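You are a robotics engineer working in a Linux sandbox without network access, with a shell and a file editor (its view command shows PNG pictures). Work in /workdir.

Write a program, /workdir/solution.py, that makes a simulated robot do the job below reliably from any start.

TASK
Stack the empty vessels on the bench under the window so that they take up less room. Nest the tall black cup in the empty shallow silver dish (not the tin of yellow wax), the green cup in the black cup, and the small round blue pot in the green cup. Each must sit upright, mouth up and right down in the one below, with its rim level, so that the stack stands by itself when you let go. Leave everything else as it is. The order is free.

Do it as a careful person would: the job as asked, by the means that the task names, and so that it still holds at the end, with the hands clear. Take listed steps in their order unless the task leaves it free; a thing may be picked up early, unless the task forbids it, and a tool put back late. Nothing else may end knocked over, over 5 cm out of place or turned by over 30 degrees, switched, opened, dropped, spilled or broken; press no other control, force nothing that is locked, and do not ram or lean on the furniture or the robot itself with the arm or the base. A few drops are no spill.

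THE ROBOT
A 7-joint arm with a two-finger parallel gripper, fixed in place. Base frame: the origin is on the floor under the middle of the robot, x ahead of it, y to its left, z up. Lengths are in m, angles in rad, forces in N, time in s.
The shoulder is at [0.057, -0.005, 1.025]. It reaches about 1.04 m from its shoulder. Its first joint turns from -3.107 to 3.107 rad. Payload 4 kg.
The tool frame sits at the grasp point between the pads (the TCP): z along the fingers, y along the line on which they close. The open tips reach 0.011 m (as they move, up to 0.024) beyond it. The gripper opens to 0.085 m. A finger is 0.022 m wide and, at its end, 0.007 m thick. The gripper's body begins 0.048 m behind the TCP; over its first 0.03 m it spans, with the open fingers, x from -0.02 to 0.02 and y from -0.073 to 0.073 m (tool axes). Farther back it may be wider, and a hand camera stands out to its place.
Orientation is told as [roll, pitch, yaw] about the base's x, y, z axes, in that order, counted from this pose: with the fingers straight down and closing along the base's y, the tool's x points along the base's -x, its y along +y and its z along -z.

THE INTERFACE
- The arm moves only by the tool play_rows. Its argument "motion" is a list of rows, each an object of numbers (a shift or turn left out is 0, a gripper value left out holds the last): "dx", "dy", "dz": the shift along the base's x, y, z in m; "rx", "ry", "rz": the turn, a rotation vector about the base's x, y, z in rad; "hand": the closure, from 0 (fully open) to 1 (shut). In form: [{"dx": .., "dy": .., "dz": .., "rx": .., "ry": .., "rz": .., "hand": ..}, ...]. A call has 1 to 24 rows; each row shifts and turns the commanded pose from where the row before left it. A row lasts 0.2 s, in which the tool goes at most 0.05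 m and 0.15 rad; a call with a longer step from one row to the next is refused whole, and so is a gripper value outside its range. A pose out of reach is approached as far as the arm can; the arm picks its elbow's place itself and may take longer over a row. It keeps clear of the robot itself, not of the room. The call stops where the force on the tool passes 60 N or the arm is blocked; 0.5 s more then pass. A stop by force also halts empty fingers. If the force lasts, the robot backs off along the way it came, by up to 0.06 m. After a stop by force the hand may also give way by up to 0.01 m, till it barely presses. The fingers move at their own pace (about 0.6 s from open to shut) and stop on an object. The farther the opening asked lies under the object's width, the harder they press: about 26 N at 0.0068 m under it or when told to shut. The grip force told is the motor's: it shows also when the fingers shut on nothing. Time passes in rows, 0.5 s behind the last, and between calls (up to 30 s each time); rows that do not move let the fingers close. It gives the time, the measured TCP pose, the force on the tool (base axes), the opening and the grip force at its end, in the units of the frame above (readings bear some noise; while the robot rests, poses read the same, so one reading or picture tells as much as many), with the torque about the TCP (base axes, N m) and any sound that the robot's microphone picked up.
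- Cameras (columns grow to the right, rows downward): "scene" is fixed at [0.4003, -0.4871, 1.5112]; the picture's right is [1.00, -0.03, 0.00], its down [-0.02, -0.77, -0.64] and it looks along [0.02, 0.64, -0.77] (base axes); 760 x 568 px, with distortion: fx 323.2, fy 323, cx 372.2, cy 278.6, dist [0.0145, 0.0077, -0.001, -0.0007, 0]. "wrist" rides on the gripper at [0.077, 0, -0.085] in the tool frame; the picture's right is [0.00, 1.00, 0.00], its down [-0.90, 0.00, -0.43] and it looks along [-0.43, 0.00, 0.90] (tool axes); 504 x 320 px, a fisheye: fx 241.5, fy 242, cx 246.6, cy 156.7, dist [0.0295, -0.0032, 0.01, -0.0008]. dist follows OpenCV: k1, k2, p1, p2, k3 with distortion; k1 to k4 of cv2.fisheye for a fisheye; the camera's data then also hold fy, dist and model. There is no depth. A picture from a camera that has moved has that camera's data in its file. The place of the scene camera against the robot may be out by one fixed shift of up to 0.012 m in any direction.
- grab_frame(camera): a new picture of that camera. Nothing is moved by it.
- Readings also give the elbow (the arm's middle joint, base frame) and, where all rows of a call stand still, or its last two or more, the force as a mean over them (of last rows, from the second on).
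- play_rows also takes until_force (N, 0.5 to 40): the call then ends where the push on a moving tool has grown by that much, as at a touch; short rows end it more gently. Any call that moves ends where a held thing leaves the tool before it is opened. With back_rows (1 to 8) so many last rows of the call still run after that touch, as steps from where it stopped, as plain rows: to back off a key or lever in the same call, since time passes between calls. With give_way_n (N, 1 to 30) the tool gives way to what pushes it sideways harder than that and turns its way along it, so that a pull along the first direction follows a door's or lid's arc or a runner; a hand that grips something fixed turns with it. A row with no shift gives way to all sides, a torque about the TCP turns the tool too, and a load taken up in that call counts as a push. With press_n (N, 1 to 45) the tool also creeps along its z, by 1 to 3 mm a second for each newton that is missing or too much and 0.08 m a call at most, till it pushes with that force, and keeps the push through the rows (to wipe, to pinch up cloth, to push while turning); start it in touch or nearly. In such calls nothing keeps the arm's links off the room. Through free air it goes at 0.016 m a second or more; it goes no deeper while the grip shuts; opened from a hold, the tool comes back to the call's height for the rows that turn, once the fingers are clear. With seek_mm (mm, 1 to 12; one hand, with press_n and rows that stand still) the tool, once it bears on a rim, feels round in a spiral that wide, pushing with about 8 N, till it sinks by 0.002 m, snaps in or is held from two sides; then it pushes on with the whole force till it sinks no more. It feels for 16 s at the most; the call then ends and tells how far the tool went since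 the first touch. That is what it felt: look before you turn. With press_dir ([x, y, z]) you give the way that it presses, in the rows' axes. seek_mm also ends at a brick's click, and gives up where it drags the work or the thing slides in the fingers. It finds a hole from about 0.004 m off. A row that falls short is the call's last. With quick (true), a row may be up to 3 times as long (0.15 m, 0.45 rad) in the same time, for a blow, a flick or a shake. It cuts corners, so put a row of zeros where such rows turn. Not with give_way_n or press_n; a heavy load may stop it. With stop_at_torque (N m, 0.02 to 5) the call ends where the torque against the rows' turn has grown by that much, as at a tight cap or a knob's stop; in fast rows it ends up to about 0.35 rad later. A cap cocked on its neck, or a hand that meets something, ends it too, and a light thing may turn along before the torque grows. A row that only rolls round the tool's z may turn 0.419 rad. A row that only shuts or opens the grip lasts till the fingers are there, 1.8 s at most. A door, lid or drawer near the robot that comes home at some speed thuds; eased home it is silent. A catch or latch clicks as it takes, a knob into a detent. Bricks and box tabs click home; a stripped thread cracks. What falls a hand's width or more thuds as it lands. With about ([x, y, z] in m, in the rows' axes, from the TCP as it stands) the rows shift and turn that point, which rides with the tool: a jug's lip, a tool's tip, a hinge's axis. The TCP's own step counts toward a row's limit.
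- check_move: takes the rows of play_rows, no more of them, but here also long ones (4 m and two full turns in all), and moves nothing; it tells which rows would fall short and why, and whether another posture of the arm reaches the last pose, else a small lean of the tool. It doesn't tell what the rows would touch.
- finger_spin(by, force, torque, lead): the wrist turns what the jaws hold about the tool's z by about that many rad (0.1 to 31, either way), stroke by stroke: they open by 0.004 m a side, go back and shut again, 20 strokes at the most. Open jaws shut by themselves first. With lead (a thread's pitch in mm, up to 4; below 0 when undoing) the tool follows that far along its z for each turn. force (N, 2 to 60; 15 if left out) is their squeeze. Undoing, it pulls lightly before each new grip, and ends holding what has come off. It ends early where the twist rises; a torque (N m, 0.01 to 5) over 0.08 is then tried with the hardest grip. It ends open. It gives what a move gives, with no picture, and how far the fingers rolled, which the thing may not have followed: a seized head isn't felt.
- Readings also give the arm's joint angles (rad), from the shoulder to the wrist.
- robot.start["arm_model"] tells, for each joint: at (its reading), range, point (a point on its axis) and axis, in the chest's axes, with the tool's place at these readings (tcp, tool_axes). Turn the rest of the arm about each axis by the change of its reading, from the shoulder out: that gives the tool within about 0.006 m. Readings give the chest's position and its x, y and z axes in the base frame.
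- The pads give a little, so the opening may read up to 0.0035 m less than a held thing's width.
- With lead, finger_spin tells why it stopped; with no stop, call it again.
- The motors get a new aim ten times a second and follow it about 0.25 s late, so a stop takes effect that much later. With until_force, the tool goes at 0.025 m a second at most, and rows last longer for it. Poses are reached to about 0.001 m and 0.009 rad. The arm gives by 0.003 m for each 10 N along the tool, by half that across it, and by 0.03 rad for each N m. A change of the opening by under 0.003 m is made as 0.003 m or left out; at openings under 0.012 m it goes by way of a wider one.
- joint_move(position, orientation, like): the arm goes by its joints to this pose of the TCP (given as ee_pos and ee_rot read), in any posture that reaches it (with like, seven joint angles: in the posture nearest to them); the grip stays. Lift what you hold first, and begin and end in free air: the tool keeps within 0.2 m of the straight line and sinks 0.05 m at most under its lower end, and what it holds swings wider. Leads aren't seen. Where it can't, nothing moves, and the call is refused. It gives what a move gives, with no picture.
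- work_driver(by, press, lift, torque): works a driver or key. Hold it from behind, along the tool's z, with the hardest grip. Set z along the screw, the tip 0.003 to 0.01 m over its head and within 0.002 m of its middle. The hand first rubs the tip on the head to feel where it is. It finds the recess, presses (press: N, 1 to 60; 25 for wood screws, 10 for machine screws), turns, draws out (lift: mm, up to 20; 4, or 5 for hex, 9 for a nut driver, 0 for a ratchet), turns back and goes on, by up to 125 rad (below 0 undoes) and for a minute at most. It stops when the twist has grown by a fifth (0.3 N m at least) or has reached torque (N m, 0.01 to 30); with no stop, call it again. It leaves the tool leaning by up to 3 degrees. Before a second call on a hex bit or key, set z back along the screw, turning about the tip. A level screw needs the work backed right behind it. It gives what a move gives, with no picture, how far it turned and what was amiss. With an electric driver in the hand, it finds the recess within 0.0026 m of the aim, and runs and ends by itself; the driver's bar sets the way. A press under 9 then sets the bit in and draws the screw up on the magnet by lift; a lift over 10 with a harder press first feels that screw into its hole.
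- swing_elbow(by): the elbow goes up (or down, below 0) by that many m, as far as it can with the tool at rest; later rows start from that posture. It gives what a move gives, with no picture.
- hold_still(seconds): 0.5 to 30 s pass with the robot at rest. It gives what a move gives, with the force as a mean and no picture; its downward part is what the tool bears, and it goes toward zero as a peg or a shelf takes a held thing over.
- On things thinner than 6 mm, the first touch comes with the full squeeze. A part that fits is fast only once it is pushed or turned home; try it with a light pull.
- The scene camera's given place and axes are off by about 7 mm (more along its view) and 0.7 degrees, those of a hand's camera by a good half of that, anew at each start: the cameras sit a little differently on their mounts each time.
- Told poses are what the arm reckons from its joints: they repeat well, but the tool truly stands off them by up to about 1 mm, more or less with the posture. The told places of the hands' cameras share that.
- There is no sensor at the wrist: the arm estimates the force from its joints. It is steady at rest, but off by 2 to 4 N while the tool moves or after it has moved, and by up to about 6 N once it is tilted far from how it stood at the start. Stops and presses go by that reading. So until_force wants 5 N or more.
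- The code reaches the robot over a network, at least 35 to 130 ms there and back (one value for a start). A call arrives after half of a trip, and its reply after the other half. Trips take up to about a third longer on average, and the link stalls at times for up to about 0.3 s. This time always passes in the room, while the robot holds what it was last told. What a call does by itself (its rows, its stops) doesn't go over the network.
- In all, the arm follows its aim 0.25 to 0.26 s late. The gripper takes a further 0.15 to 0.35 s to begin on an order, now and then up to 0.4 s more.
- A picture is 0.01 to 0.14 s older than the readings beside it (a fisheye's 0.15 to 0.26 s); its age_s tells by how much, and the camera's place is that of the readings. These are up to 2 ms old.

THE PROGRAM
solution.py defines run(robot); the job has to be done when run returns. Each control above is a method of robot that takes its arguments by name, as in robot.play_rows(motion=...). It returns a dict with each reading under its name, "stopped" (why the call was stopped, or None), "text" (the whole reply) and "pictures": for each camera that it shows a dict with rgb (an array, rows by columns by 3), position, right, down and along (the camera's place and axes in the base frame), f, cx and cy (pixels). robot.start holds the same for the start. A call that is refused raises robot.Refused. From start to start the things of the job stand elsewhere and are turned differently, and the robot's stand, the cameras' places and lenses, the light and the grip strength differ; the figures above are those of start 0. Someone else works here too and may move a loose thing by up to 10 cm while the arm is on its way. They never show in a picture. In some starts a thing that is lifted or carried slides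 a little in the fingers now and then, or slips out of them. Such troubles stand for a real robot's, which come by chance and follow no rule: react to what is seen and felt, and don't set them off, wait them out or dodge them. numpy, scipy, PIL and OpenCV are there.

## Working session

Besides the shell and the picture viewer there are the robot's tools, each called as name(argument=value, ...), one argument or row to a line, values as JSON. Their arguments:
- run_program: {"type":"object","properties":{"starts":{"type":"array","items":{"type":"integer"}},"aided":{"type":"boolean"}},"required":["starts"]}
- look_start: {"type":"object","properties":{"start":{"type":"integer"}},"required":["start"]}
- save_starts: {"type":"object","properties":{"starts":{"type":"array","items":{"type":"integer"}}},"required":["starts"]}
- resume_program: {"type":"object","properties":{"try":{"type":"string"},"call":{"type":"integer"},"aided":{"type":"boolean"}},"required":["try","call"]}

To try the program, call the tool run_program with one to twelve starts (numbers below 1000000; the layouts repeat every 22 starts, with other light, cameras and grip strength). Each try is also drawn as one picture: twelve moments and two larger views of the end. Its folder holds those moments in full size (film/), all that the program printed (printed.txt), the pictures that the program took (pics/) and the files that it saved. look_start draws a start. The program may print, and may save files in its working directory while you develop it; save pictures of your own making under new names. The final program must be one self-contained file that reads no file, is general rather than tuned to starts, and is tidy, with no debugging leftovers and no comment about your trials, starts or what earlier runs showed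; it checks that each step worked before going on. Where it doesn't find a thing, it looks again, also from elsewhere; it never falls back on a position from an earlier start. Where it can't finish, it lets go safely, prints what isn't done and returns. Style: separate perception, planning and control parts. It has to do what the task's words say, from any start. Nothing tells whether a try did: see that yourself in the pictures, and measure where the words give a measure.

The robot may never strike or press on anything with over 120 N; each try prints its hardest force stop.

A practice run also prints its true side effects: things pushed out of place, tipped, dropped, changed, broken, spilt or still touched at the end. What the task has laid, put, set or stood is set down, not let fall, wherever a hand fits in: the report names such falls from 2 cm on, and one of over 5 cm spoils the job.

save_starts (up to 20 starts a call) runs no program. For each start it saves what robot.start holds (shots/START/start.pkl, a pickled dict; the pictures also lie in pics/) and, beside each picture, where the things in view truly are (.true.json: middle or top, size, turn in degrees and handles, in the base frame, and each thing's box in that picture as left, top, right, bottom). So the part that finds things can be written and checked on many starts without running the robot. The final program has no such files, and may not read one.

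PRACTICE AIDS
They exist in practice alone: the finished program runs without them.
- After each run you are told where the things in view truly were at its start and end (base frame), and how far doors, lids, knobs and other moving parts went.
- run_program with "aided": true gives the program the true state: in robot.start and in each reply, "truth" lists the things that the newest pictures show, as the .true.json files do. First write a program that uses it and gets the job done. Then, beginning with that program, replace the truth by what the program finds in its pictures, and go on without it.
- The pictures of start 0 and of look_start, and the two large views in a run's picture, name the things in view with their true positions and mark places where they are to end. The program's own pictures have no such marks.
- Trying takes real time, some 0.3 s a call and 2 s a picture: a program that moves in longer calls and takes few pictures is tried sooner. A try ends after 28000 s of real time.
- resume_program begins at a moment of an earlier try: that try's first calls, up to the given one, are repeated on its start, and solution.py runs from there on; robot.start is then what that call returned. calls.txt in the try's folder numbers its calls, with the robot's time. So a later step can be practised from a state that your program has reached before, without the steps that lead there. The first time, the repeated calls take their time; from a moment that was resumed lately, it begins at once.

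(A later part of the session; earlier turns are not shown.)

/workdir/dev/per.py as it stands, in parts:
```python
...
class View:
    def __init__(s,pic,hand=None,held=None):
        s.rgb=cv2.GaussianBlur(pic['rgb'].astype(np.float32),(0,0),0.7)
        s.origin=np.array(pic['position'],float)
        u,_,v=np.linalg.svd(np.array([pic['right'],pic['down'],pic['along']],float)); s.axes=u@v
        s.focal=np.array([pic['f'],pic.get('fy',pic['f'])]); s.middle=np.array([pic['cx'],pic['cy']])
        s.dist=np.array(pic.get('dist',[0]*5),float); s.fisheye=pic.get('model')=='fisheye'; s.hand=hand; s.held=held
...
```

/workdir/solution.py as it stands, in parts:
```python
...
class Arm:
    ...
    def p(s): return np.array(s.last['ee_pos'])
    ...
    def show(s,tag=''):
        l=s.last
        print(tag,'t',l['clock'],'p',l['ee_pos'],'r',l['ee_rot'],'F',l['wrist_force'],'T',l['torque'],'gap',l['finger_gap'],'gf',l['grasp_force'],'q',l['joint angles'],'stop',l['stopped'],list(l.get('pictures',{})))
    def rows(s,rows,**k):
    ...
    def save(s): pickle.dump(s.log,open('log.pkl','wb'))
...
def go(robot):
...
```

```bash
cd /workdir; cat > dev/main.py <<'E'
"""Nest the black cup in the silver dish, the green cup in the black cup and the blue pot in the green cup.

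Each vessel is found by its round rim and its colour, pinched by the wall, lowered into the one below
until the arm feels it arrive, let go, and then looked at again to see that it sits there.
Lengths are in m and angles in rad, in the robot's base frame unless tool axes are named.
"""
import itertools
import math
from dataclasses import dataclass, replace

import cv2
import numpy as np
from scipy import ndimage
from scipy.signal import fftconvolve
from scipy.spatial.transform import Rotation

UP = np.array([0.0, 0.0, 1.0])
SHOULDER = np.array([0.057, -0.005])
BENCH_Z = 0.9
FINGER_TIP = 0.024      # how far the nearly shut fingers reach beyond the TCP


@dataclass(frozen=True)
class Vessel:
    label: str
    colour: str
    height: float
    radius: float           # outside, at the rim
    wall: float
    taper: float = 0.0      # the radius lost for each m below the rim
    bite: float = 0.0       # how far below the rim the finger tips take the wall
    seat: float = 0.0       # its rim's height over the rim below when it is right down
    play: float = 0.0       # how much higher than that the fingers may have to let it go
    aside: float = 0.0      # how far off the middle it goes in, to leave room for the outer finger
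    release: float = 0.015  # the opening that lets it go
    lugs: bool = False      # two screw lugs face each other inside the rim

    @property
    def standing(self):
        """The height of the rim while the vessel stands on the bench."""
        return BENCH_Z + self.height


DISH = Vessel("silver dish", "silver", 0.036, 0.0542, 0.001)
BLACK = Vessel("black cup", "black", 0.110, 0.055, 0.003, taper=0.085, bite=0.020, seat=0.078, play=0.008)
GREEN = Vessel("green cup", "green", 0.090, 0.052, 0.003, taper=0.1, bite=0.015, seat=0.001, play=0.020)
BLUE = Vessel("blue pot", "blue", 0.045, 0.0337, 0.003, bite=0.012, seat=-0.041, play=0.022,
              aside=0.005, release=0.010, lugs=True)
VESSELS = (DISH, BLACK, GREEN, BLUE)
STEPS = ((BLACK, DISH), (GREEN, BLACK), (BLUE, GREEN))


def heading(angle):
    return np.stack([np.cos(angle), np.sin(angle), np.zeros_like(angle)], -1)


def bearing(point):
    """The direction of a point as seen from the shoulder."""
    return math.atan2(point[1] - SHOULDER[1], point[0] - SHOULDER[0])


def apart(a, b):
    """The level distance between points."""
    return np.linalg.norm(np.asarray(a)[..., :2] - np.asarray(b)[..., :2], axis=-1)


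def at_height(points, z):
    points = np.asarray(points)[..., :2]
    return np.concatenate([points, np.full(points.shape[:-1] + (1,), z)], -1)


def ramp(value, zero, one):
    return np.clip((value - zero) / (one - zero), 0.0, 1.0)


# ------------------------------------------------------------------------------------------ perception

CELL = 0.002                                    # of the level maps on which rims are searched
AREA = ((-0.15, -0.75), (0.95, 0.85))           # the corners of what the arm can reach
SPOKES = heading(np.linspace(0, 2 * math.pi, 120, endpoint=False))
PROFILE_STEP = 0.00025
PROFILE = np.arange(-48, 49) * PROFILE_STEP     # offsets across a rim


class View:
    """A picture with its camera: tells the colour at points of the room, and which of them it shows."""

    def __init__(self, picture, hand=None, height_error=0.0):
        self.rgb = cv2.GaussianBlur(np.asarray(picture["rgb"], np.float32), (0, 0), 0.7)
        self.origin = np.array(picture["position"], float) - height_error * UP
        u, _, v = np.linalg.svd(np.array([picture[k] for k in ("right", "down", "along")], float))
        self.axes = u @ v
        self.focal = np.array([picture["f"], picture.get("fy", picture["f"])])
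        self.middle = np.array([picture["cx"], picture["cy"]])
        self.dist = np.array(picture.get("dist", [0.0] * 5), float)
        self.fisheye = picture.get("model") == "fisheye"
        self.hand = hand    # (TCP, tool axes, opening) if the fingers are in the picture
        self.held = None    # (vessel, rim centre) if they hold one

    def sample(self, points):
        pixels, shown = self._project(points)
        rows, columns = self.rgb.shape[:2]
        shown &= (pixels > 1).all(-1) & (pixels < [columns - 2, rows - 2]).all(-1)
        if self.hand:
            shown &= ~self._behind_fingers(points - self.origin)
        if self.held:
            shown &= ~self._behind_held(points - self.origin)
        return cv2.remap(self.rgb, pixels.astype(np.float32), None, cv2.INTER_LINEAR), shown

    def _project(self, points):
        x, y, z = np.moveaxis((points - self.origin) @ self.axes.T, -1, 0)
        across = np.hypot(x, y) + 1e-9
        angle, k = np.arctan2(across, z), self.dist
        if self.fisheye:
            gain = angle * np.polyval([k[3], k[2], k[1], k[0], 1], angle ** 2) / across
            u, v = x * gain, y * gain
        else:
            a, b = x / np.maximum(z, 1e-3), y / np.maximum(z, 1e-3)
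            square = a * a + b * b
            gain = np.polyval([k[4], k[1], k[0], 1], square)
            u = a * gain + 2 * k[2] * a * b + k[3] * (square + 2 * a * a)
            v = b * gain + 2 * k[3] * a * b + k[2] * (square + 2 * b * b)
        return np.stack([u, v], -1) * self.focal + self.middle, angle < 1.08

    def _behind_fingers(self, rays):
        """Tests the rays against the outline of the fingers and their links, on the plane of their sides."""
        tcp, axes, opening = self.hand
        eye, rays = (self.origin - tcp) @ axes, rays @ axes
        length = (0.011 - eye[0]) / np.minimum(rays[..., 0], -1e-6)
        y = np.abs(eye[1] + length * rays[..., 1]) - opening / 2
        z = eye[2] + length * rays[..., 2]
        fingers = (z < 0.029) & (y > -0.006) & (y < 0.020)
        links = (z < -0.014) & (y < 0.027 - 0.6 * z)
        return fingers | links

    def _behind_held(self, rays):
        vessel, rim = self.held
        hidden = np.zeros(rays.shape[:-1], bool)
        for depth in np.linspace(0, vessel.height, 6):
            crossing = self.origin + rays * (rim[2] - depth - self.origin[2]) / rays[..., 2:]
            hidden |= apart(crossing, rim) < vessel.radius - vessel.taper * depth + 0.003
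        return hidden


def likeness(image, colour):
    """How well each pixel has the named colour, from 0 to 1, in sun or shade."""
    r, g, b = np.moveaxis(image, -1, 0)
    level = image.max(-1) + 20
    if colour == "red":
        return ramp((r - g) / level, 0.1, 0.18) * ramp((g - b) / np.maximum(r - g, 1), 0.6, 0.35)
    green = ramp((g - np.maximum(r, b)) / level, 0.04, 0.12)
    if colour == "green":
        return green
    blue = ramp((b - g) / level, 0.08, 0.18) * ramp((b - r) / level, 0.2, 0.35)
    if colour == "blue":
        return blue
    plain, warmth = (1 - green) * (1 - blue), (r - b) / level
    if colour == "black":
        return plain * ramp(level, 130, 85) * ramp(warmth, 0.4, 0.25)
    return plain * ramp(level, 75, 105) * ramp(warmth, 0.14, 0.06)


def level_grid(low, high, cell=CELL):
    return np.stack(np.meshgrid(np.arange(low[0], high[0], cell), np.arange(low[1], high[1], cell)), -1)


def rim_map(view, vessel, grid, z, least_shown=0.8, by_colour=True):
    """Scores each cell, up to 1, as the centre of the vessel's rim at the height z.

    The score is the share of the rim along which edges run with it, lowered where the mouth has another
    colour and where less than least_shown of the rim is in view.
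    """
    image, shown = view.sample(at_height(grid, z))
    shown = ndimage.binary_erosion(shown).astype(np.float32)
    gx, gy = (cv2.Sobel(image, cv2.CV_32F, *order, scale=1 / 8) for order in ((1, 0), (0, 1)))
    xx, yy, xy = (cv2.GaussianBlur(g.mean(-1) * shown, (0, 0), 0.7) for g in (gx * gx, gy * gy, gx * gy))
    weight = shown / (xx + yy + 4.0)

    size = int(vessel.radius / CELL) + 4
    x, y = np.meshgrid(*[np.arange(-size, size + 1) * CELL] * 2)
    radius, angle = np.hypot(x, y), np.arctan2(y, x)
    ring = np.exp(-0.5 * ((radius - vessel.radius + vessel.wall / 2) / 0.0015) ** 2)
    ring /= ring.sum()
    score = (fftconvolve((xx - yy) * weight, ring * np.cos(2 * angle), "same")
             + fftconvolve(2 * xy * weight, ring * np.sin(2 * angle), "same"))
    score /= np.maximum(fftconvolve(shown, ring, "same"), least_shown)
    if by_colour:
        mouth = (radius < 0.9 * vessel.radius).astype(np.float32)
        coloured = fftconvolve(likeness(image, vessel.colour) * shown, mouth, "same")
        score *= ramp(coloured / np.maximum(fftconvolve(shown, mouth, "same"), 10), 0.1, 0.6)
    return score


def peak(scores, grid, z):
    cell = np.unravel_index(np.argmax(scores), scores.shape)
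    return float(scores[cell]), at_height(grid[cell], z)


def spot_rim(view, vessel, near, within, **options):
    """The best (score, centre) for a rim at the height of a point and within a distance of it."""
    margin = within + vessel.radius + 0.012
    grid = level_grid(near[:2] - margin, near[:2] + margin)
    scores = rim_map(view, vessel, grid, near[2], **options)
    return peak(np.where(apart(grid, near) <= within, scores, -1.0), grid, near[2])


def fit_rim(view, vessel, centre, unknowns=3):
    """Fits the rim to the edges in the picture; gives its centre and its tilt.

    Two unknowns are x and y, three add the height and five the tilt.
    """
    centre, slope = np.array(centre, float), np.zeros(2)
    spokes, half_wall = np.arange(len(SPOKES)), round(vessel.wall / 2 / PROFILE_STEP)
    span = 4 if unknowns <= 3 else 2
    trials = np.array(list(itertools.product(range(-span, span + 1), repeat=unknowns)))
    for step in (0.0012, 0.0008, 0.0004, 0.0002):
        points = centre + (vessel.radius - vessel.wall / 2) * SPOKES
        points[:, 2] += vessel.radius * SPOKES[:, :2] @ slope
        image, shown = view.sample(points[:, None] + PROFILE[:, None] * SPOKES[:, None])
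        edges = np.linalg.norm(np.gradient(image, axis=1), axis=-1) * shown
        if vessel is GREEN:     # once nested, its rim lies right beside the black one
            edges *= 0.1 + 0.9 * np.roll(likeness(image, vessel.colour), 5, 1)
        edges = np.sqrt(edges / (edges.max(1, keepdims=True) + 0.5))
        edges = ndimage.gaussian_filter1d(edges, max(step / PROFILE_STEP / 2, 1), axis=1)

        # The rim's inner edge is the clearer one on the camera's side, its outer edge on the far side.
        rays = points - view.origin
        facing = ((SPOKES - vessel.taper * UP) * rays).sum(1, keepdims=True) < 0
        inner, outer = np.roll(edges, half_wall, 1), np.roll(edges, -half_wall, 1)
        match = np.where(facing, inner + 0.6 * outer, outer + 0.6 * inner)

        # How far each unknown moves the rim along each spoke; height changes along the line of sight.
        sight = (centre - view.origin) / (centre - view.origin)[2]
        rise = 2 * (rays * SPOKES).sum(1) / -rays[:, 2]
        x, y = SPOKES[:, 0], SPOKES[:, 1]
        effects = np.stack([x, y, rise + 2 * SPOKES @ sight, rise * x, rise * y])[:unknowns]
        index = np.clip((step * trials @ effects - PROFILE[0]) / PROFILE_STEP, 0, len(PROFILE) - 1.01)
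        whole, part = index.astype(int), index % 1
        scores = (match[spokes, whole] * (1 - part) + match[spokes, whole + 1] * part).sum(1)
        change = np.zeros(5)
        change[:unknowns] = step * trials[np.argmax(scores)]
        centre += at_height(change, 0.0) + 2 * change[2] * sight
        slope += 2 * change[3:] / vessel.radius
    return centre, math.atan(np.linalg.norm(slope))


def lug_direction(view, vessel, centre):
    """The direction of the line through the two white lugs inside a rim."""
    radii = vessel.radius - np.linspace(0.0045, 0.0085, 9)
    image, shown = view.sample(centre + radii[:, None] * SPOKES[:, None])
    white = image.min(-1).mean(1)
    spots = (white - ndimage.grey_opening(white, 9, mode="wrap")) * shown.all(1)
    x, y, _ = SPOKES[np.argmax(spots.reshape(2, -1).sum(0))]
    return math.atan2(y, x)


class MixerMap:
    """Where the mixer's red base plate lies. Its column, paddle, head and handle all stand over it."""

    CELL, PLATE_Z, INSET = 0.01, BENCH_Z + 0.02, 0.045

    def __init__(self):
        self.grid = level_grid(*AREA, self.CELL)
        self.red, self.seen = np.zeros((2,) + self.grid.shape[:2])
        self.outside = np.ones(self.grid.shape[:2])

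    def add(self, view):
        image, shown = view.sample(at_height(self.grid, self.PLATE_Z))
        self.red += likeness(image, "red") * shown
        self.seen += shown
        red = ndimage.binary_opening(self.red > 0.3 * self.seen, np.ones((4, 4)))
        labels, count = ndimage.label(red)
        plate = np.zeros(red.shape, np.uint8)
        for label in range(1, count + 1):
            cells = np.argwhere(labels == label)[:, ::-1]
            if len(cells) * self.CELL ** 2 > 0.008:
                cv2.fillConvexPoly(plate, cv2.convexHull(cells.astype(np.int32)), 1)
        if plate.any():
            self.outside = self.CELL * (ndimage.distance_transform_edt(1 - plate)
                                        - ndimage.distance_transform_edt(plate))

    def distance(self, points):
        """The level distance of points from the mixer's tall parts."""
        cells = (points[:, :2] - AREA[0]) / self.CELL
        return ndimage.map_coordinates(self.outside, cells.T[::-1], order=1, mode="nearest") + self.INSET


# -------------------------------------------------------------------------------------------- planning

FINGERS_DOWN = np.diag([-1.0, 1.0, -1.0])
RING, RING_Z = 0.31, 1.22       # the arc round the shoulder, clear of the bench's things, for looking round
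BEARINGS = (-0.9, 1.5)          # that arc's ends
WRIST_ANGLES = np.linspace(-2.7, -0.8, 20)      # of the last joint; they keep the camera on the right
BEST_WRIST_ANGLE = -1.8
HAND_SPHERES = np.array([       # x, y, z in tool axes, and radius: fingers, links, body, cameras, wrist
    (0, 0.022, 0.008, 0.015), (0, -0.022, 0.008, 0.015), (0, 0.04, -0.04, 0.03), (0, -0.04, -0.04, 0.03),
    (0, 0, -0.09, 0.05), (0.077, 0, -0.095, 0.03), (0.06, 0, -0.2, 0.05), (0, 0, -0.31, 0.05)])


@dataclass(frozen=True)
class Pose:
    """The tool pointing down, turned by yaw, and leaning about its x as a tapered wall does."""
    position: np.ndarray
    yaw: float
    lean: float = 0.0

    @property
    def axes(self):
        return Rotation.from_euler("xyz", [-self.lean, 0, self.yaw]).as_matrix() @ FINGERS_DOWN

    @property
    def side(self):
        """The direction from a pinched vessel's middle to the fingers."""
        return heading(self.yaw + math.pi / 2)

    def at_height(self, z):
        return replace(self, position=at_height(self.position, z))

    def shifted(self, shift):
        return replace(self, position=self.position + shift)


def yaw_for(point, wrist_angle):
    return bearing(point) + wrist_angle + math.pi


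def ring_pose(direction, z=RING_Z, wrist_angle=-math.pi / 2):
    position = at_height(SHOULDER, z) + RING * heading(direction)
    return Pose(position, yaw_for(position, wrist_angle))


def pinch_pose(vessel, rim, yaw):
    """The pose with one finger on either side of the wall of a vessel whose rim's centre is given."""
    pose = Pose(rim, yaw, vessel.taper)
    wall = vessel.radius - vessel.wall - vessel.taper * vessel.bite
    return pose.shifted(wall * pose.side - vessel.bite * UP - FINGER_TIP * pose.axes[:, 2])


def look_pose(vessel, rim, yaw):
    """A pose over the pinch from which the hand's camera shows the whole rim."""
    return pinch_pose(vessel, rim, yaw).at_height(max(rim[2] + 0.11, BENCH_Z + 0.18))


def crowding(pose, mixer, others):
    """Grows as the hand and forearm come too near to the mixer or to the vessels given with their rims."""
    centres = pose.position + HAND_SPHERES[:, :3] @ pose.axes.T
    forearm = centres[-1] - np.outer([0.08, 0.16], heading(bearing(centres[-1])))
    centres, radii = np.vstack([centres, forearm]), np.append(HAND_SPHERES[:, 3], [0.05, 0.05])
    lacking = [0.05 + radii - mixer.distance(centres)]
    for vessel, rim in others.items():
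        gap = np.hypot(np.maximum(apart(centres, rim) - vessel.radius, 0), np.maximum(centres[:, 2] - rim[2], 0))
        lacking.append(0.02 + radii - gap)
    return float(np.sum((np.maximum(lacking, 0) / 0.01) ** 2))


def choose_yaw(vessel, rim, mixer, others, lugs=None):
    """The yaw at which the hand has most room to hold the vessel there, with the fingers off its lugs."""
    def cost(wrist_angle):
        pose = pinch_pose(vessel, rim, yaw_for(rim, wrist_angle))
        on_lug = lugs is not None and abs(pose.side @ heading(lugs)) > math.cos(0.85)
        return crowding(pose, mixer, others) + (wrist_angle - BEST_WRIST_ANGLE) ** 2 + 100 * on_lug
    return yaw_for(rim, min(WRIST_ANGLES, key=cost))


def swing(start, goal, tuck):
    """Poses along a swing round the shoulder, drawn in by tuck on the way."""
    ends = [(apart(p.position, SHOULDER), bearing(p.position), p.position[2], p.yaw, p.lean) for p in (start, goal)]
    poses = []
    for share in np.linspace(0, 1, 25):
        reach, direction, z, yaw, lean = np.array(ends).T @ [1 - share, share]
        reach = max(reach - tuck * math.sin(math.pi * share) ** 0.6, min(reach, RING - 0.02))
        poses.append(Pose(at_height(SHOULDER, z) + reach * heading(direction), yaw, lean))
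    return poses


def route(start, goal, mixer, others, hang):
    """The shortest way round the mixer, no higher than it takes to pass over the other vessels.

    hang is how far the fingers, or what they hold, reach below the TCP.
    """
    def cost(poses):
        length = np.linalg.norm(np.diff([p.position for p in poses], axis=0), axis=1).sum()
        return np.mean([crowding(p, mixer, {}) for p in poses]) + 5 * length

    way = min((swing(start, goal, tuck) for tuck in np.arange(0, 0.2, 0.015)), key=cost)
    track = np.array([p.position for p in way])
    tops = [rim[2] for rim in others.values() if apart(track, rim).min() < 0.22]
    cruise = max(goal.position[2], max(tops + [BENCH_Z + 0.04]) + 0.02 + hang)
    return [p.at_height(cruise) for p in way] + [goal]


# --------------------------------------------------------------------------------------------- control

OPENING = 0.03          # wide enough to straddle a wall, narrow enough to enter the pot
SURE, LIKELY = 0.6, 0.33        # rim scores
ATTEMPTS = 8


class Setback(Exception):
    """A step went wrong in a way that trying it again may mend."""


class Stuck(Exception):
    """The job can't go on."""


class Arm:
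    """Moves the tool through poses and keeps the newest reading."""

    def __init__(self, robot):
        self.robot, self.reading = robot, robot.start

    @property
    def position(self):
        return np.array(self.reading["ee_pos"], float)

    @property
    def axes(self):
        return Rotation.from_euler("xyz", self.reading["ee_rot"]).as_matrix() @ FINGERS_DOWN

    @property
    def opening(self):
        return self.reading["finger_gap"]

    @property
    def wrist_angle(self):
        return self.reading["joint angles"][6]

    @property
    def pose(self):
        """The present pose, with the yaw counted on as the last joint has turned."""
        roll, _, yaw = self.reading["ee_rot"]
        expected = yaw_for(self.position, self.wrist_angle)
        return Pose(self.position, expected + math.remainder(yaw - expected, 2 * math.pi), -roll)

    @property
    def pinching(self):
        return 0.0012 < self.opening < 0.013

    def follow(self, poses, step=0.035, opening=None, **guards):
        """Goes through the poses at an even pace; gives why it was stopped, or None."""
        knots = np.array([[*p.position, p.yaw, p.lean] for p in [self.pose, *poses]])
        changes = np.diff(knots, axis=0)
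        effort = np.maximum(np.linalg.norm(changes[:, :3], axis=1) / step,
                            np.linalg.norm(changes[:, 3:], axis=1) / 0.125)
        progress = np.append(0, np.cumsum(effort + 1e-9))
        position, axes, rows = self.position, self.axes, []
        for mark in np.linspace(0, progress[-1], math.ceil(progress[-1]) + 1)[1:]:
            knot = np.array([np.interp(mark, progress, column) for column in knots.T])
            pose = Pose(knot[:3], *knot[3:])
            turn = Rotation.from_matrix(pose.axes @ axes.T).as_rotvec()
            turn *= min(1.0, 0.149 / (np.linalg.norm(turn) + 1e-9))
            row = dict(zip(("dx", "dy", "dz", "rx", "ry", "rz"), map(float, [*(pose.position - position), *turn])))
            rows.append(row if opening is None else {**row, "hand": 1 - opening / 0.085})
            position, axes = pose.position, Rotation.from_rotvec(turn).as_matrix() @ axes
        for first in range(0, len(rows), 24):
            self.reading = self.robot.play_rows(motion=rows[first:first + 24], **guards)
            if self.reading["stopped"]:
                break
        return self.reading["stopped"]

    def move(self, poses, **options):
        """Goes through free air."""
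        stopped = self.follow(poses, **options)
        if stopped:
            raise Setback(stopped)

    def feel(self, pose):
        """Goes slowly towards a pose; tells whether something was touched on the way."""
        return self.follow([pose], step=0.008, until_force=6) is not None

    def grip(self, opening):
        self.reading = self.robot.play_rows(motion=[{"hand": 1 - opening / 0.085}])
        if abs(self.opening - opening) > (0.013 if opening == 0 else 0.004):
            self.wait(0.6)

    def wait(self, seconds):
        self.reading = self.robot.hold_still(seconds=seconds)

    def picture(self, camera):
        return self.robot.grab_frame(camera=camera)["pictures"][camera]


class Job:
    """Looks, picks, places and checks, and keeps what is known of the bench."""

    def __init__(self, robot):
        self.arm = Arm(robot)
        self.mixer = MixerMap()
        self.rims = {}              # vessel: the centre of its rim, as last seen
        self.misses = []            # (vessel, place) where a close look did not find it
        self.height_errors = []     # how much too high the hand's camera has seen standing rims
        self.held = None            # the vessel in the fingers
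        self.hold = None            # the centre of its rim, in tool axes
        self.taken_at = None        # the pose in which it was pinched
        self.lugs = None
        self.done = []

    # Looking

    @property
    def height_error(self):
        return float(np.median(self.height_errors)) if self.height_errors else 0.0

    @property
    def held_rim(self):
        return self.arm.position + self.arm.axes @ self.hold

    def view(self):
        arm = self.arm
        return View(arm.picture("wrist"), (arm.position, arm.axes, arm.opening), self.height_error)

    def heights(self, vessel):
        """The heights at which the vessel's rim may be: on the bench, or where it was last seen."""
        last = self.rims[vessel][2] if vessel in self.rims else vessel.standing
        return [vessel.standing] + [last] * int(last > vessel.standing + 0.008)

    def survey(self, wanted):
        """Finds vessels roughly: where the fixed camera suggests, or else along the whole bench."""
        grid = level_grid(*AREA)
        scene = View(self.arm.picture("scene"))
        hints, directions = {}, []
        for vessel in wanted:
            for z in self.heights(vessel):
                scores = rim_map(scene, vessel, grid, z) * self.worth_a_look(vessel, grid)
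                hints[vessel, z] = ndimage.maximum_filter(scores, round(0.07 / CELL))
                directions.append(bearing(peak(scores, grid, z)[1]))
        for first, last in (np.clip([min(directions), max(directions) + 0.1], *BEARINGS), BEARINGS):
            found = self.sweep(first, last, hints, grid)
            self.rims.update(found)
            if len(found) == len(wanted):
                return
        raise Stuck("found no upright " + ", no ".join(v.label for v in wanted if v not in found))

    def worth_a_look(self, vessel, grid):
        cells = (apart(grid, SHOULDER) > 0.22) & (apart(grid, SHOULDER) < 0.85)
        for missed, place in self.misses:
            if missed is vessel:
                cells &= apart(grid, place) > 0.04
        return cells

    def sweep(self, first, last, hints, grid):
        """Takes pictures along the ring; maps the mixer and gives the vessels that they show."""
        arm, best = self.arm, {}
        self.travel(ring_pose(first, arm.position[2], arm.wrist_angle))
        for direction in np.linspace(first, last, math.ceil((last - first) / 0.36) + 1):
            self.travel(ring_pose(direction))
            view = self.view()
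            view.held = (self.held, self.held_rim) if self.held else None
            self.mixer.add(view)
            for (vessel, z), hint in hints.items():
                scores = rim_map(view, vessel, grid, z) * self.worth_a_look(vessel, grid)
                rating, rim = peak(np.where(scores > 0.45, scores + 0.4 * hint, 0), grid, z)
                if rating > best.get(vessel, (0,))[0]:
                    best[vessel] = rating, rim
        return {vessel: rim for vessel, (_, rim) in best.items()}

    def glance(self, vessel):
        """Looks for the vessel round where it was; gives the rim's score and keeps what was seen."""
        view = self.view()
        sightings = [spot_rim(view, vessel, at_height(self.rims[vessel], z), 0.13) for z in self.heights(vessel)]
        score, rim = max(sightings, key=lambda sighting: sighting[0])
        if score >= SURE:
            on_bench = rim[2] == vessel.standing
            rim, _ = fit_rim(view, vessel, rim)
            if on_bench and vessel not in self.done:
                if not vessel.lugs:
                    self.height_errors.append(self.height_error + rim[2] - vessel.standing)
            if vessel.lugs:
                self.lugs = lug_direction(view, vessel, rim)
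            if on_bench:
                rim[2] = vessel.standing
        if score >= LIKELY:
            self.rims[vessel] = rim
        return score

    def inspect(self, vessel, yaw=None):
        """Measures the vessel from above, following it if it was moved; gives the yaw for pinching it."""
        for _ in range(3):
            for _ in range(4):
                expected = self.rims[vessel]
                self.travel(look_pose(vessel, expected, self.yaw_at(vessel, expected) if yaw is None else yaw))
                score = self.glance(vessel)
                in_middle = apart(self.rims[vessel], expected) < 0.02
                if score >= SURE and in_middle:
                    return
                if in_middle:
                    break
            self.misses.append((vessel, self.rims[vessel]))
            self.survey([vessel])
        raise Stuck(f"can't make out the {vessel.label}")

    def check_hold(self):
        """Measures how the held vessel hangs; gives the picture, in which it then masks what lies behind."""
        vessel, view = self.held, self.view()
        if not self.arm.pinching:
            raise Setback(f"the {vessel.label} slipped out")
        score, rim = spot_rim(view, vessel, self.held_rim, 0.014, least_shown=0.4, by_colour=False)
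        rim, _ = fit_rim(view, vessel, rim)
        _, tilt = fit_rim(view, vessel, rim, unknowns=5)
        if score < LIKELY or tilt > 0.14:
            raise Setback(f"the {vessel.label} hangs askew")
        self.hold = (rim - self.arm.position) @ self.arm.axes
        view.held = (vessel, rim)
        return view

    # Moving

    def yaw_at(self, vessel, rim):
        others = {v: r for v, r in self.rims.items() if v is not vessel and apart(r, rim) > 0.04}
        lugs = self.lugs if vessel.lugs and vessel is not self.held else None
        return choose_yaw(vessel, rim, self.mixer, others, lugs)

    def travel(self, goal):
        others = {v: r for v, r in self.rims.items() if v is not self.held}
        hang = self.held.height + self.hold[2] if self.held else FINGER_TIP + 0.01
        way = route(self.arm.pose, goal, self.mixer, others, hang)
        self.arm.move(way, step=0.028 if self.held else 0.04, opening=None if self.held else OPENING)

    def pick(self, vessel):
        """Pinches the vessel's wall and lifts it a little."""
        arm = self.arm
        self.inspect(vessel)
        rim = self.rims[vessel]
        yaw = self.yaw_at(vessel, rim)
        if abs(yaw - arm.pose.yaw) > 0.3:
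            self.travel(look_pose(vessel, rim, yaw))
        pinch = pinch_pose(vessel, rim, yaw)
        arm.move([pinch.shifted(-0.05 * pinch.axes[:, 2])])
        if self.glance(vessel) < SURE or apart(self.rims[vessel], rim) > 0.008:
            raise Setback(f"the {vessel.label} was moved")
        pinch = pinch_pose(vessel, self.rims[vessel], yaw)
        arm.move([pinch.shifted(-(vessel.bite + 0.012) * pinch.axes[:, 2])])
        if arm.feel(pinch) and arm.position[2] > pinch.position[2] + 0.003:
            raise Setback(f"the fingers met the rim of the {vessel.label}")
        arm.grip(0.0)
        if not arm.pinching:
            raise Setback(f"the fingers missed the {vessel.label}")
        self.held, self.taken_at = vessel, pinch
        self.hold = (self.rims[vessel] - arm.position) @ arm.axes
        arm.move([pinch.shifted(0.02 * UP)], step=0.012)
        self.check_hold()
        if FINGER_TIP - self.hold[2] < 0.007:
            raise Setback(f"the {vessel.label} slid to the finger tips")

    def holding_pose(self, rim, yaw):
        """The pose that brings the held vessel's rim there, upright."""
        pose = Pose(rim, yaw, self.held.taper)
        return pose.shifted(-pose.axes @ self.hold)

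    def line_up(self, target):
        """Brings the held vessel just over the target's mouth; gives the pose that seats it."""
        vessel = self.held
        for _ in range(5):
            expected = self.rims[target]
            yaw = self.yaw_at(vessel, expected + vessel.seat * UP)
            self.travel(self.holding_pose(expected + (vessel.height + 0.022) * UP, yaw))
            view = self.check_hold()
            score, rim = spot_rim(view, target, expected, 0.012, least_shown=0.3, by_colour=False)
            if score >= 0.45:
                rim, _ = fit_rim(view, target, rim, unknowns=2)
                self.rims[target] = (rim + expected) / 2 if apart(rim, expected) < 0.005 else rim
                break
            score, self.rims[target] = spot_rim(view, target, expected, 0.13, least_shown=0.5)
            if score < SURE:
                self.rims[target] = expected
                self.survey([target])
                if apart(self.rims[target], expected) < 0.012:
                    self.rims[target] = expected
                    self.travel(self.holding_pose(expected + (vessel.height + 0.022) * UP, yaw))
                    self.check_hold()
                    break
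        else:
            raise Setback(f"the {target.label} is not where it was")
        seated = self.holding_pose(self.rims[target] + vessel.seat * UP, yaw)
        return seated.shifted(-vessel.aside * seated.side)

    def place(self, target):
        """Lowers the held vessel into the target until it bears, and lets go."""
        arm, vessel = self.arm, self.held
        for _ in range(3):
            seated = self.line_up(target)
            above = seated.at_height(arm.position[2])
            arm.move([above])
            touched = arm.feel(seated.shifted(-0.008 * UP))
            proud = arm.position[2] - seated.position[2]
            if not arm.pinching or (touched and proud < vessel.play):
                break
            arm.move([above], step=0.015)
        else:
            raise Setback(f"the {vessel.label} does not go into the {target.label}")
        self.let_go(self.rims[target] + vessel.seat * UP)

    def let_go(self, rim):
        """Opens the fingers a little and draws them out upwards; the vessel's rim is then expected there."""
        arm, vessel = self.arm, self.held
        arm.grip(vessel.release)
        self.held, self.rims[vessel] = None, rim
        arm.move([arm.pose.at_height(max(arm.position[2] + 0.03, rim[2] + 0.09))], step=0.02)

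    def recover(self):
        """Ends with an empty hand above the bench; a vessel that is still held is set down where it stood."""
        arm, vessel = self.arm, self.held
        if vessel and arm.pinching:
            self.travel(self.taken_at.shifted(0.02 * UP)) if apart(arm.position, self.taken_at.position) > 0.01 else None
            arm.feel(self.taken_at.shifted(-0.005 * UP))
        if vessel:
            self.let_go(at_height(self.held_rim, self.rims[vessel][2]))
            arm.wait(1.0)
        else:
            arm.grip(OPENING)
            arm.move([arm.pose.at_height(max(arm.position[2], BENCH_Z + 0.18))], step=0.02)

    # The job

    def sits_in(self, vessel, target):
        offset = self.rims[vessel] - self.rims[target]
        return apart(offset, 0 * UP) < 0.008 + vessel.aside and -0.01 < offset[2] - vessel.seat < vessel.play

    def nest(self, vessel, target):
        for attempt in range(ATTEMPTS):
            try:
                if attempt or target is DISH:
                    self.inspect(target)
                self.pick(vessel)
                self.place(target)
                self.inspect(vessel, self.arm.pose.yaw)
                if self.sits_in(vessel, target):
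                    return
                print(f"The {vessel.label} does not sit right; taking it again.")
            except Setback as setback:
                print(f"Trying again: {setback}.")
                self.recover()
        raise Stuck(f"the {vessel.label} could not be put in")

    def do(self):
        self.survey(VESSELS)
        for vessel, target in STEPS:
            self.nest(vessel, target)
            self.done.append(vessel)

    def withdraw(self):
        self.recover()
        self.travel(ring_pose(bearing(self.arm.position), self.arm.position[2], self.arm.wrist_angle))


def run(robot):
    job = Job(robot)
    try:
        job.do()
    except (Stuck, Setback, robot.Refused) as trouble:
        print(f"Stopping: {trouble}.")
    try:
        job.withdraw()
    except (Setback, robot.Refused) as trouble:
        print(f"The hand could not withdraw: {trouble}.")
    for vessel, target in STEPS:
        print(f"{'Done' if vessel in job.done else 'Not done'}: the {vessel.label} in the {target.label}.")
E
cat > dev/wrap.py <<'E'


# ---- development logging
import pickle as _pk, time as _tm
_run = run
_EV = []
_NM = {'mixing cup': BLACK, 'hard oil dish': DISH, 'plaster cup': GREEN, 'back box': BLUE}
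class _Spy:
    def __init__(s, r): s.r = r; s.start = r.start; s.Refused = r.Refused; s.truth = {}; s.last = r.start; s.pics = []; s.note(r.start)
    def note(s, rep):
        t = rep.get('truth') or []
        for x in (t.get('things', []) if isinstance(t, dict) else t): s.truth[x['name']] = x
        if 'ee_pos' in rep: s.last = rep
        return rep
    def __getattr__(s, n):
        def f(**k):
            rep = s.note(getattr(s.r, n)(**k)); l = s.last
            if n == 'grab_frame':
                import sys
                fr = sys._getframe(1); names = []
                while fr: names.append(fr.f_code.co_name); fr = fr.f_back
                tag = [x for x in names if x not in ('picture', 'view', 'g', 'f')][:2]
                s.pics.append(dict(tag=' '.join(tag), cam=k['camera'], pic=rep['pictures'][k['camera']], p=np.array(l['ee_pos']), rot=l['ee_rot'], gap=l['finger_gap'], truth=dict(s.truth)))
                _EV.append(f"  pic {len(s.pics)-1} {tag}")
            else:
                _EV.append(f"  {n} t={l['clock']} p={l['ee_pos']} r={l['ee_rot']} gap={l['finger_gap']} gf={l['grasp_force']} F={l['wrist_force']} q={l['joint angles']} {(l['stopped'] or '')[:70]}")
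            return rep
        return f
def _tr(v):
    for n, w in _NM.items():
        if w is v and n in _S.truth:
            t = _S.truth[n]; return np.array([*t['centre'][:2], t['centre'][2] + v.height / 2]), t['tilt']
    return None, None
def _log(name):
    f0 = globals()[name]
    def g(view, v, *a, **k):
        r = f0(view, v, *a, **k); t, tilt = _tr(v)
        c = r[1] if name == 'spot_rim' else r[0]
        e = '' if t is None else f" err={np.round(1000 * (c - t), 1)} tilt={tilt}"
        _EV.append(f"    {name} {v.colour} {np.round(c, 4)} {(r[0] if name == 'spot_rim' else r[1]):.2f} {a[1:]}{k}{e}")
        return r
    globals()[name] = g
_log('spot_rim'); _log('fit_rim')
def _meth(name):
    f0 = getattr(Job, name)
    def g(self, *a, **k):
        global _J
        _J = self
        _EV.append(f"{name} {[x.colour for x in a if isinstance(x, Vessel)]} truth " + ' '.join(f"{v.colour}{np.round(_tr(v)[0], 3)}/{_tr(v)[1]}" for v in VESSELS if _tr(v)[0] is not None))
        r = f0(self, *a, **k)
        if name == 'survey': _EV.append('  -> ' + ' '.join(f"{v.colour}{np.round(x, 3)}" for v, x in self.rims.items()))
        return r
    setattr(Job, name, g)
for _n in ('survey', 'inspect', 'pick', 'place', 'let_go', 'recover'): _meth(_n)
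def run(robot):
    global _S
    _S = _Spy(robot)
    try: _run(_S)
    finally:
        open('events.txt', 'w').write('\n'.join(_EV) + '\n')
        _pk.dump(_S.pics, open('log.pkl', 'wb')); np.save('mixer.npy', _J.mixer.outside)
        print('t', _S.last['clock'], 'pics', len(_S.pics))
E
cat dev/main.py dev/wrap.py > solution.py; python3 -c "import solution"
```

```text
(no output)
```

run_program(
  starts=[0,9],
  aided=true,
)

```text
start 0: the program ran to its end; ended at 214 s after 171 calls; force stops 0; side effects: none; picture: runs/010_start0/film.png
truly, at the start (base frame, m): mixing cup middle [0.403, 0.228, 0.955], turned -121.0 degrees; hard oil dish middle [0.527, -0.022, 0.918], turned 0.0 degrees; plaster cup middle [0.412, -0.215, 0.945], turned -74.0 degrees; back box middle [0.375, -0.348, 0.923], turned -123.0 degrees
truly, at the end (base frame, m): mixing cup middle [0.526, -0.023, 0.959], turned -156.0 degrees; hard oil dish middle [0.529, -0.022, 0.918], turned 0.0 degrees; plaster cup middle [0.527, -0.024, 0.969], turned -53.0 degrees; back box middle [0.371, -0.305, 0.923], turned -124.0 degrees; oil brush middle [0.64, -0.24, 0.908], turned -86.0 degrees
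truly, parts that move: mixer paddle turns from 0 (shut) to 360 (open) degrees: 0 at the start, 0 to 0 on the way, 0 at the end; filler mixer head slides from 0 (shut) to 170 (open) mm: 0 at the start, 0 to 0 on the way, 0 at the end; filler mixer speed dial turns from 0 (shut) to 150 (open) degrees: 0 at the start, 0 to 0 on the way, 0 at the end
Trying again: the blue pot slid to the finger tips.
Trying again: the blue pot slid to the finger tips.
Trying again: the blue pot slid to the finger tips.
Trying again: the blue pot slid to the finger tips.
Trying again: the blue pot slid to the finger tips.
Trying again: the blue pot slid to the finger tips.
Trying again: the blue pot slid to the finger tips.
Trying again: the blue pot slid to the finger tips.
Stopping: the blue pot could not be put in.
Done: the black cup in the silver dish.
Done: the green cup in the black cup.
Not done: the blue pot in the green cup.
t 214.0 pics 49

start 9: the program ran to its end; ended at 228 s after 172 calls; force stops 0; side effects: none; picture: runs/010_start9/film.png
truly, at the start (base frame, m): mixing cup middle [0.487, 0.433, 0.955], turned -52.0 degrees; hard oil dish middle [0.356, 0.108, 0.918], turned 17.0 degrees; plaster cup middle [0.463, -0.099, 0.945], turned 175.0 degrees; back box middle [0.357, -0.343, 0.923], turned 62.0 degrees; mixer paddle middle [0.58, 0.25, 1.172], turned to 0.0 degrees (shut 0.0, open 360.0); filler mixer head middle [0.609, 0.25, 1.394], slid to 0.0 (shut 0.0, open 0.17); filler mixer speed dial middle [0.67, 0.172, 0.98], turned to 0.0 degrees (shut 0.0, open 150.0)
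truly, at the end (base frame, m): mixing cup middle [0.352, 0.108, 0.959], turned -30.0 degrees; hard oil dish middle [0.355, 0.109, 0.918], turned 17.0 degrees; plaster cup middle [0.351, 0.108, 0.978], turned -152.0 degrees; back box middle [0.363, -0.353, 0.923], turned 51.0 degrees; oil brush middle [0.59, -0.19, 0.908], turned -86.0 degrees; wax sponge middle [0.59, -0.41, 0.916]
truly, parts that move: mixer paddle turns from 0 (shut) to 360 (open) degrees: 0 at the start, 0 to 0 on the way, 0 at the end; filler mixer head slides from 0 (shut) to 170 (open) mm: 0 at the start, 0 to 0 on the way, 0 at the end; filler mixer speed dial turns from 0 (shut) to 150 (open) degrees: 0 at the start, 0 to 0 on the way, 0 at the end; paint shaker timer dial turns from 0 (shut) to 120 (open) degrees: 0 at the start, 0 to 0 on the way, 0 at the end; paint shaker door turns from 0 (shut) to 110 (open) degrees: 0 at the start, 0 to 0 on the way, 0 at the end; paint shaker stop button slides from 0 (shut) to 3 (open) mm: -0 at the start, -0 to -0 on the way, -0 at the end; paint shaker start button slides from 0 (shut) to 3 (open) mm: -0 at the start, -0 to -0 on the way, -0 at the end; glass cleaner spray trigger turns from 0 (shut) to 20 (open) degrees: -0 at the start, -0 to -0 on the way, -0 at the end
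Trying again: the blue pot slid to the finger tips.
Trying again: the blue pot slid to the finger tips.
Trying again: the blue pot slid to the finger tips.
Trying again: the blue pot slid to the finger tips.
Trying again: the blue pot slid to the finger tips.
Trying again: the blue pot slid to the finger tips.
Trying again: the blue pot slid to the finger tips.
Trying again: the blue pot slid to the finger tips.
Stopping: the blue pot could not be put in.
Done: the black cup in the silver dish.
Done: the green cup in the black cup.
Not done: the blue pot in the green cup.
t 227.7 pics 49
```

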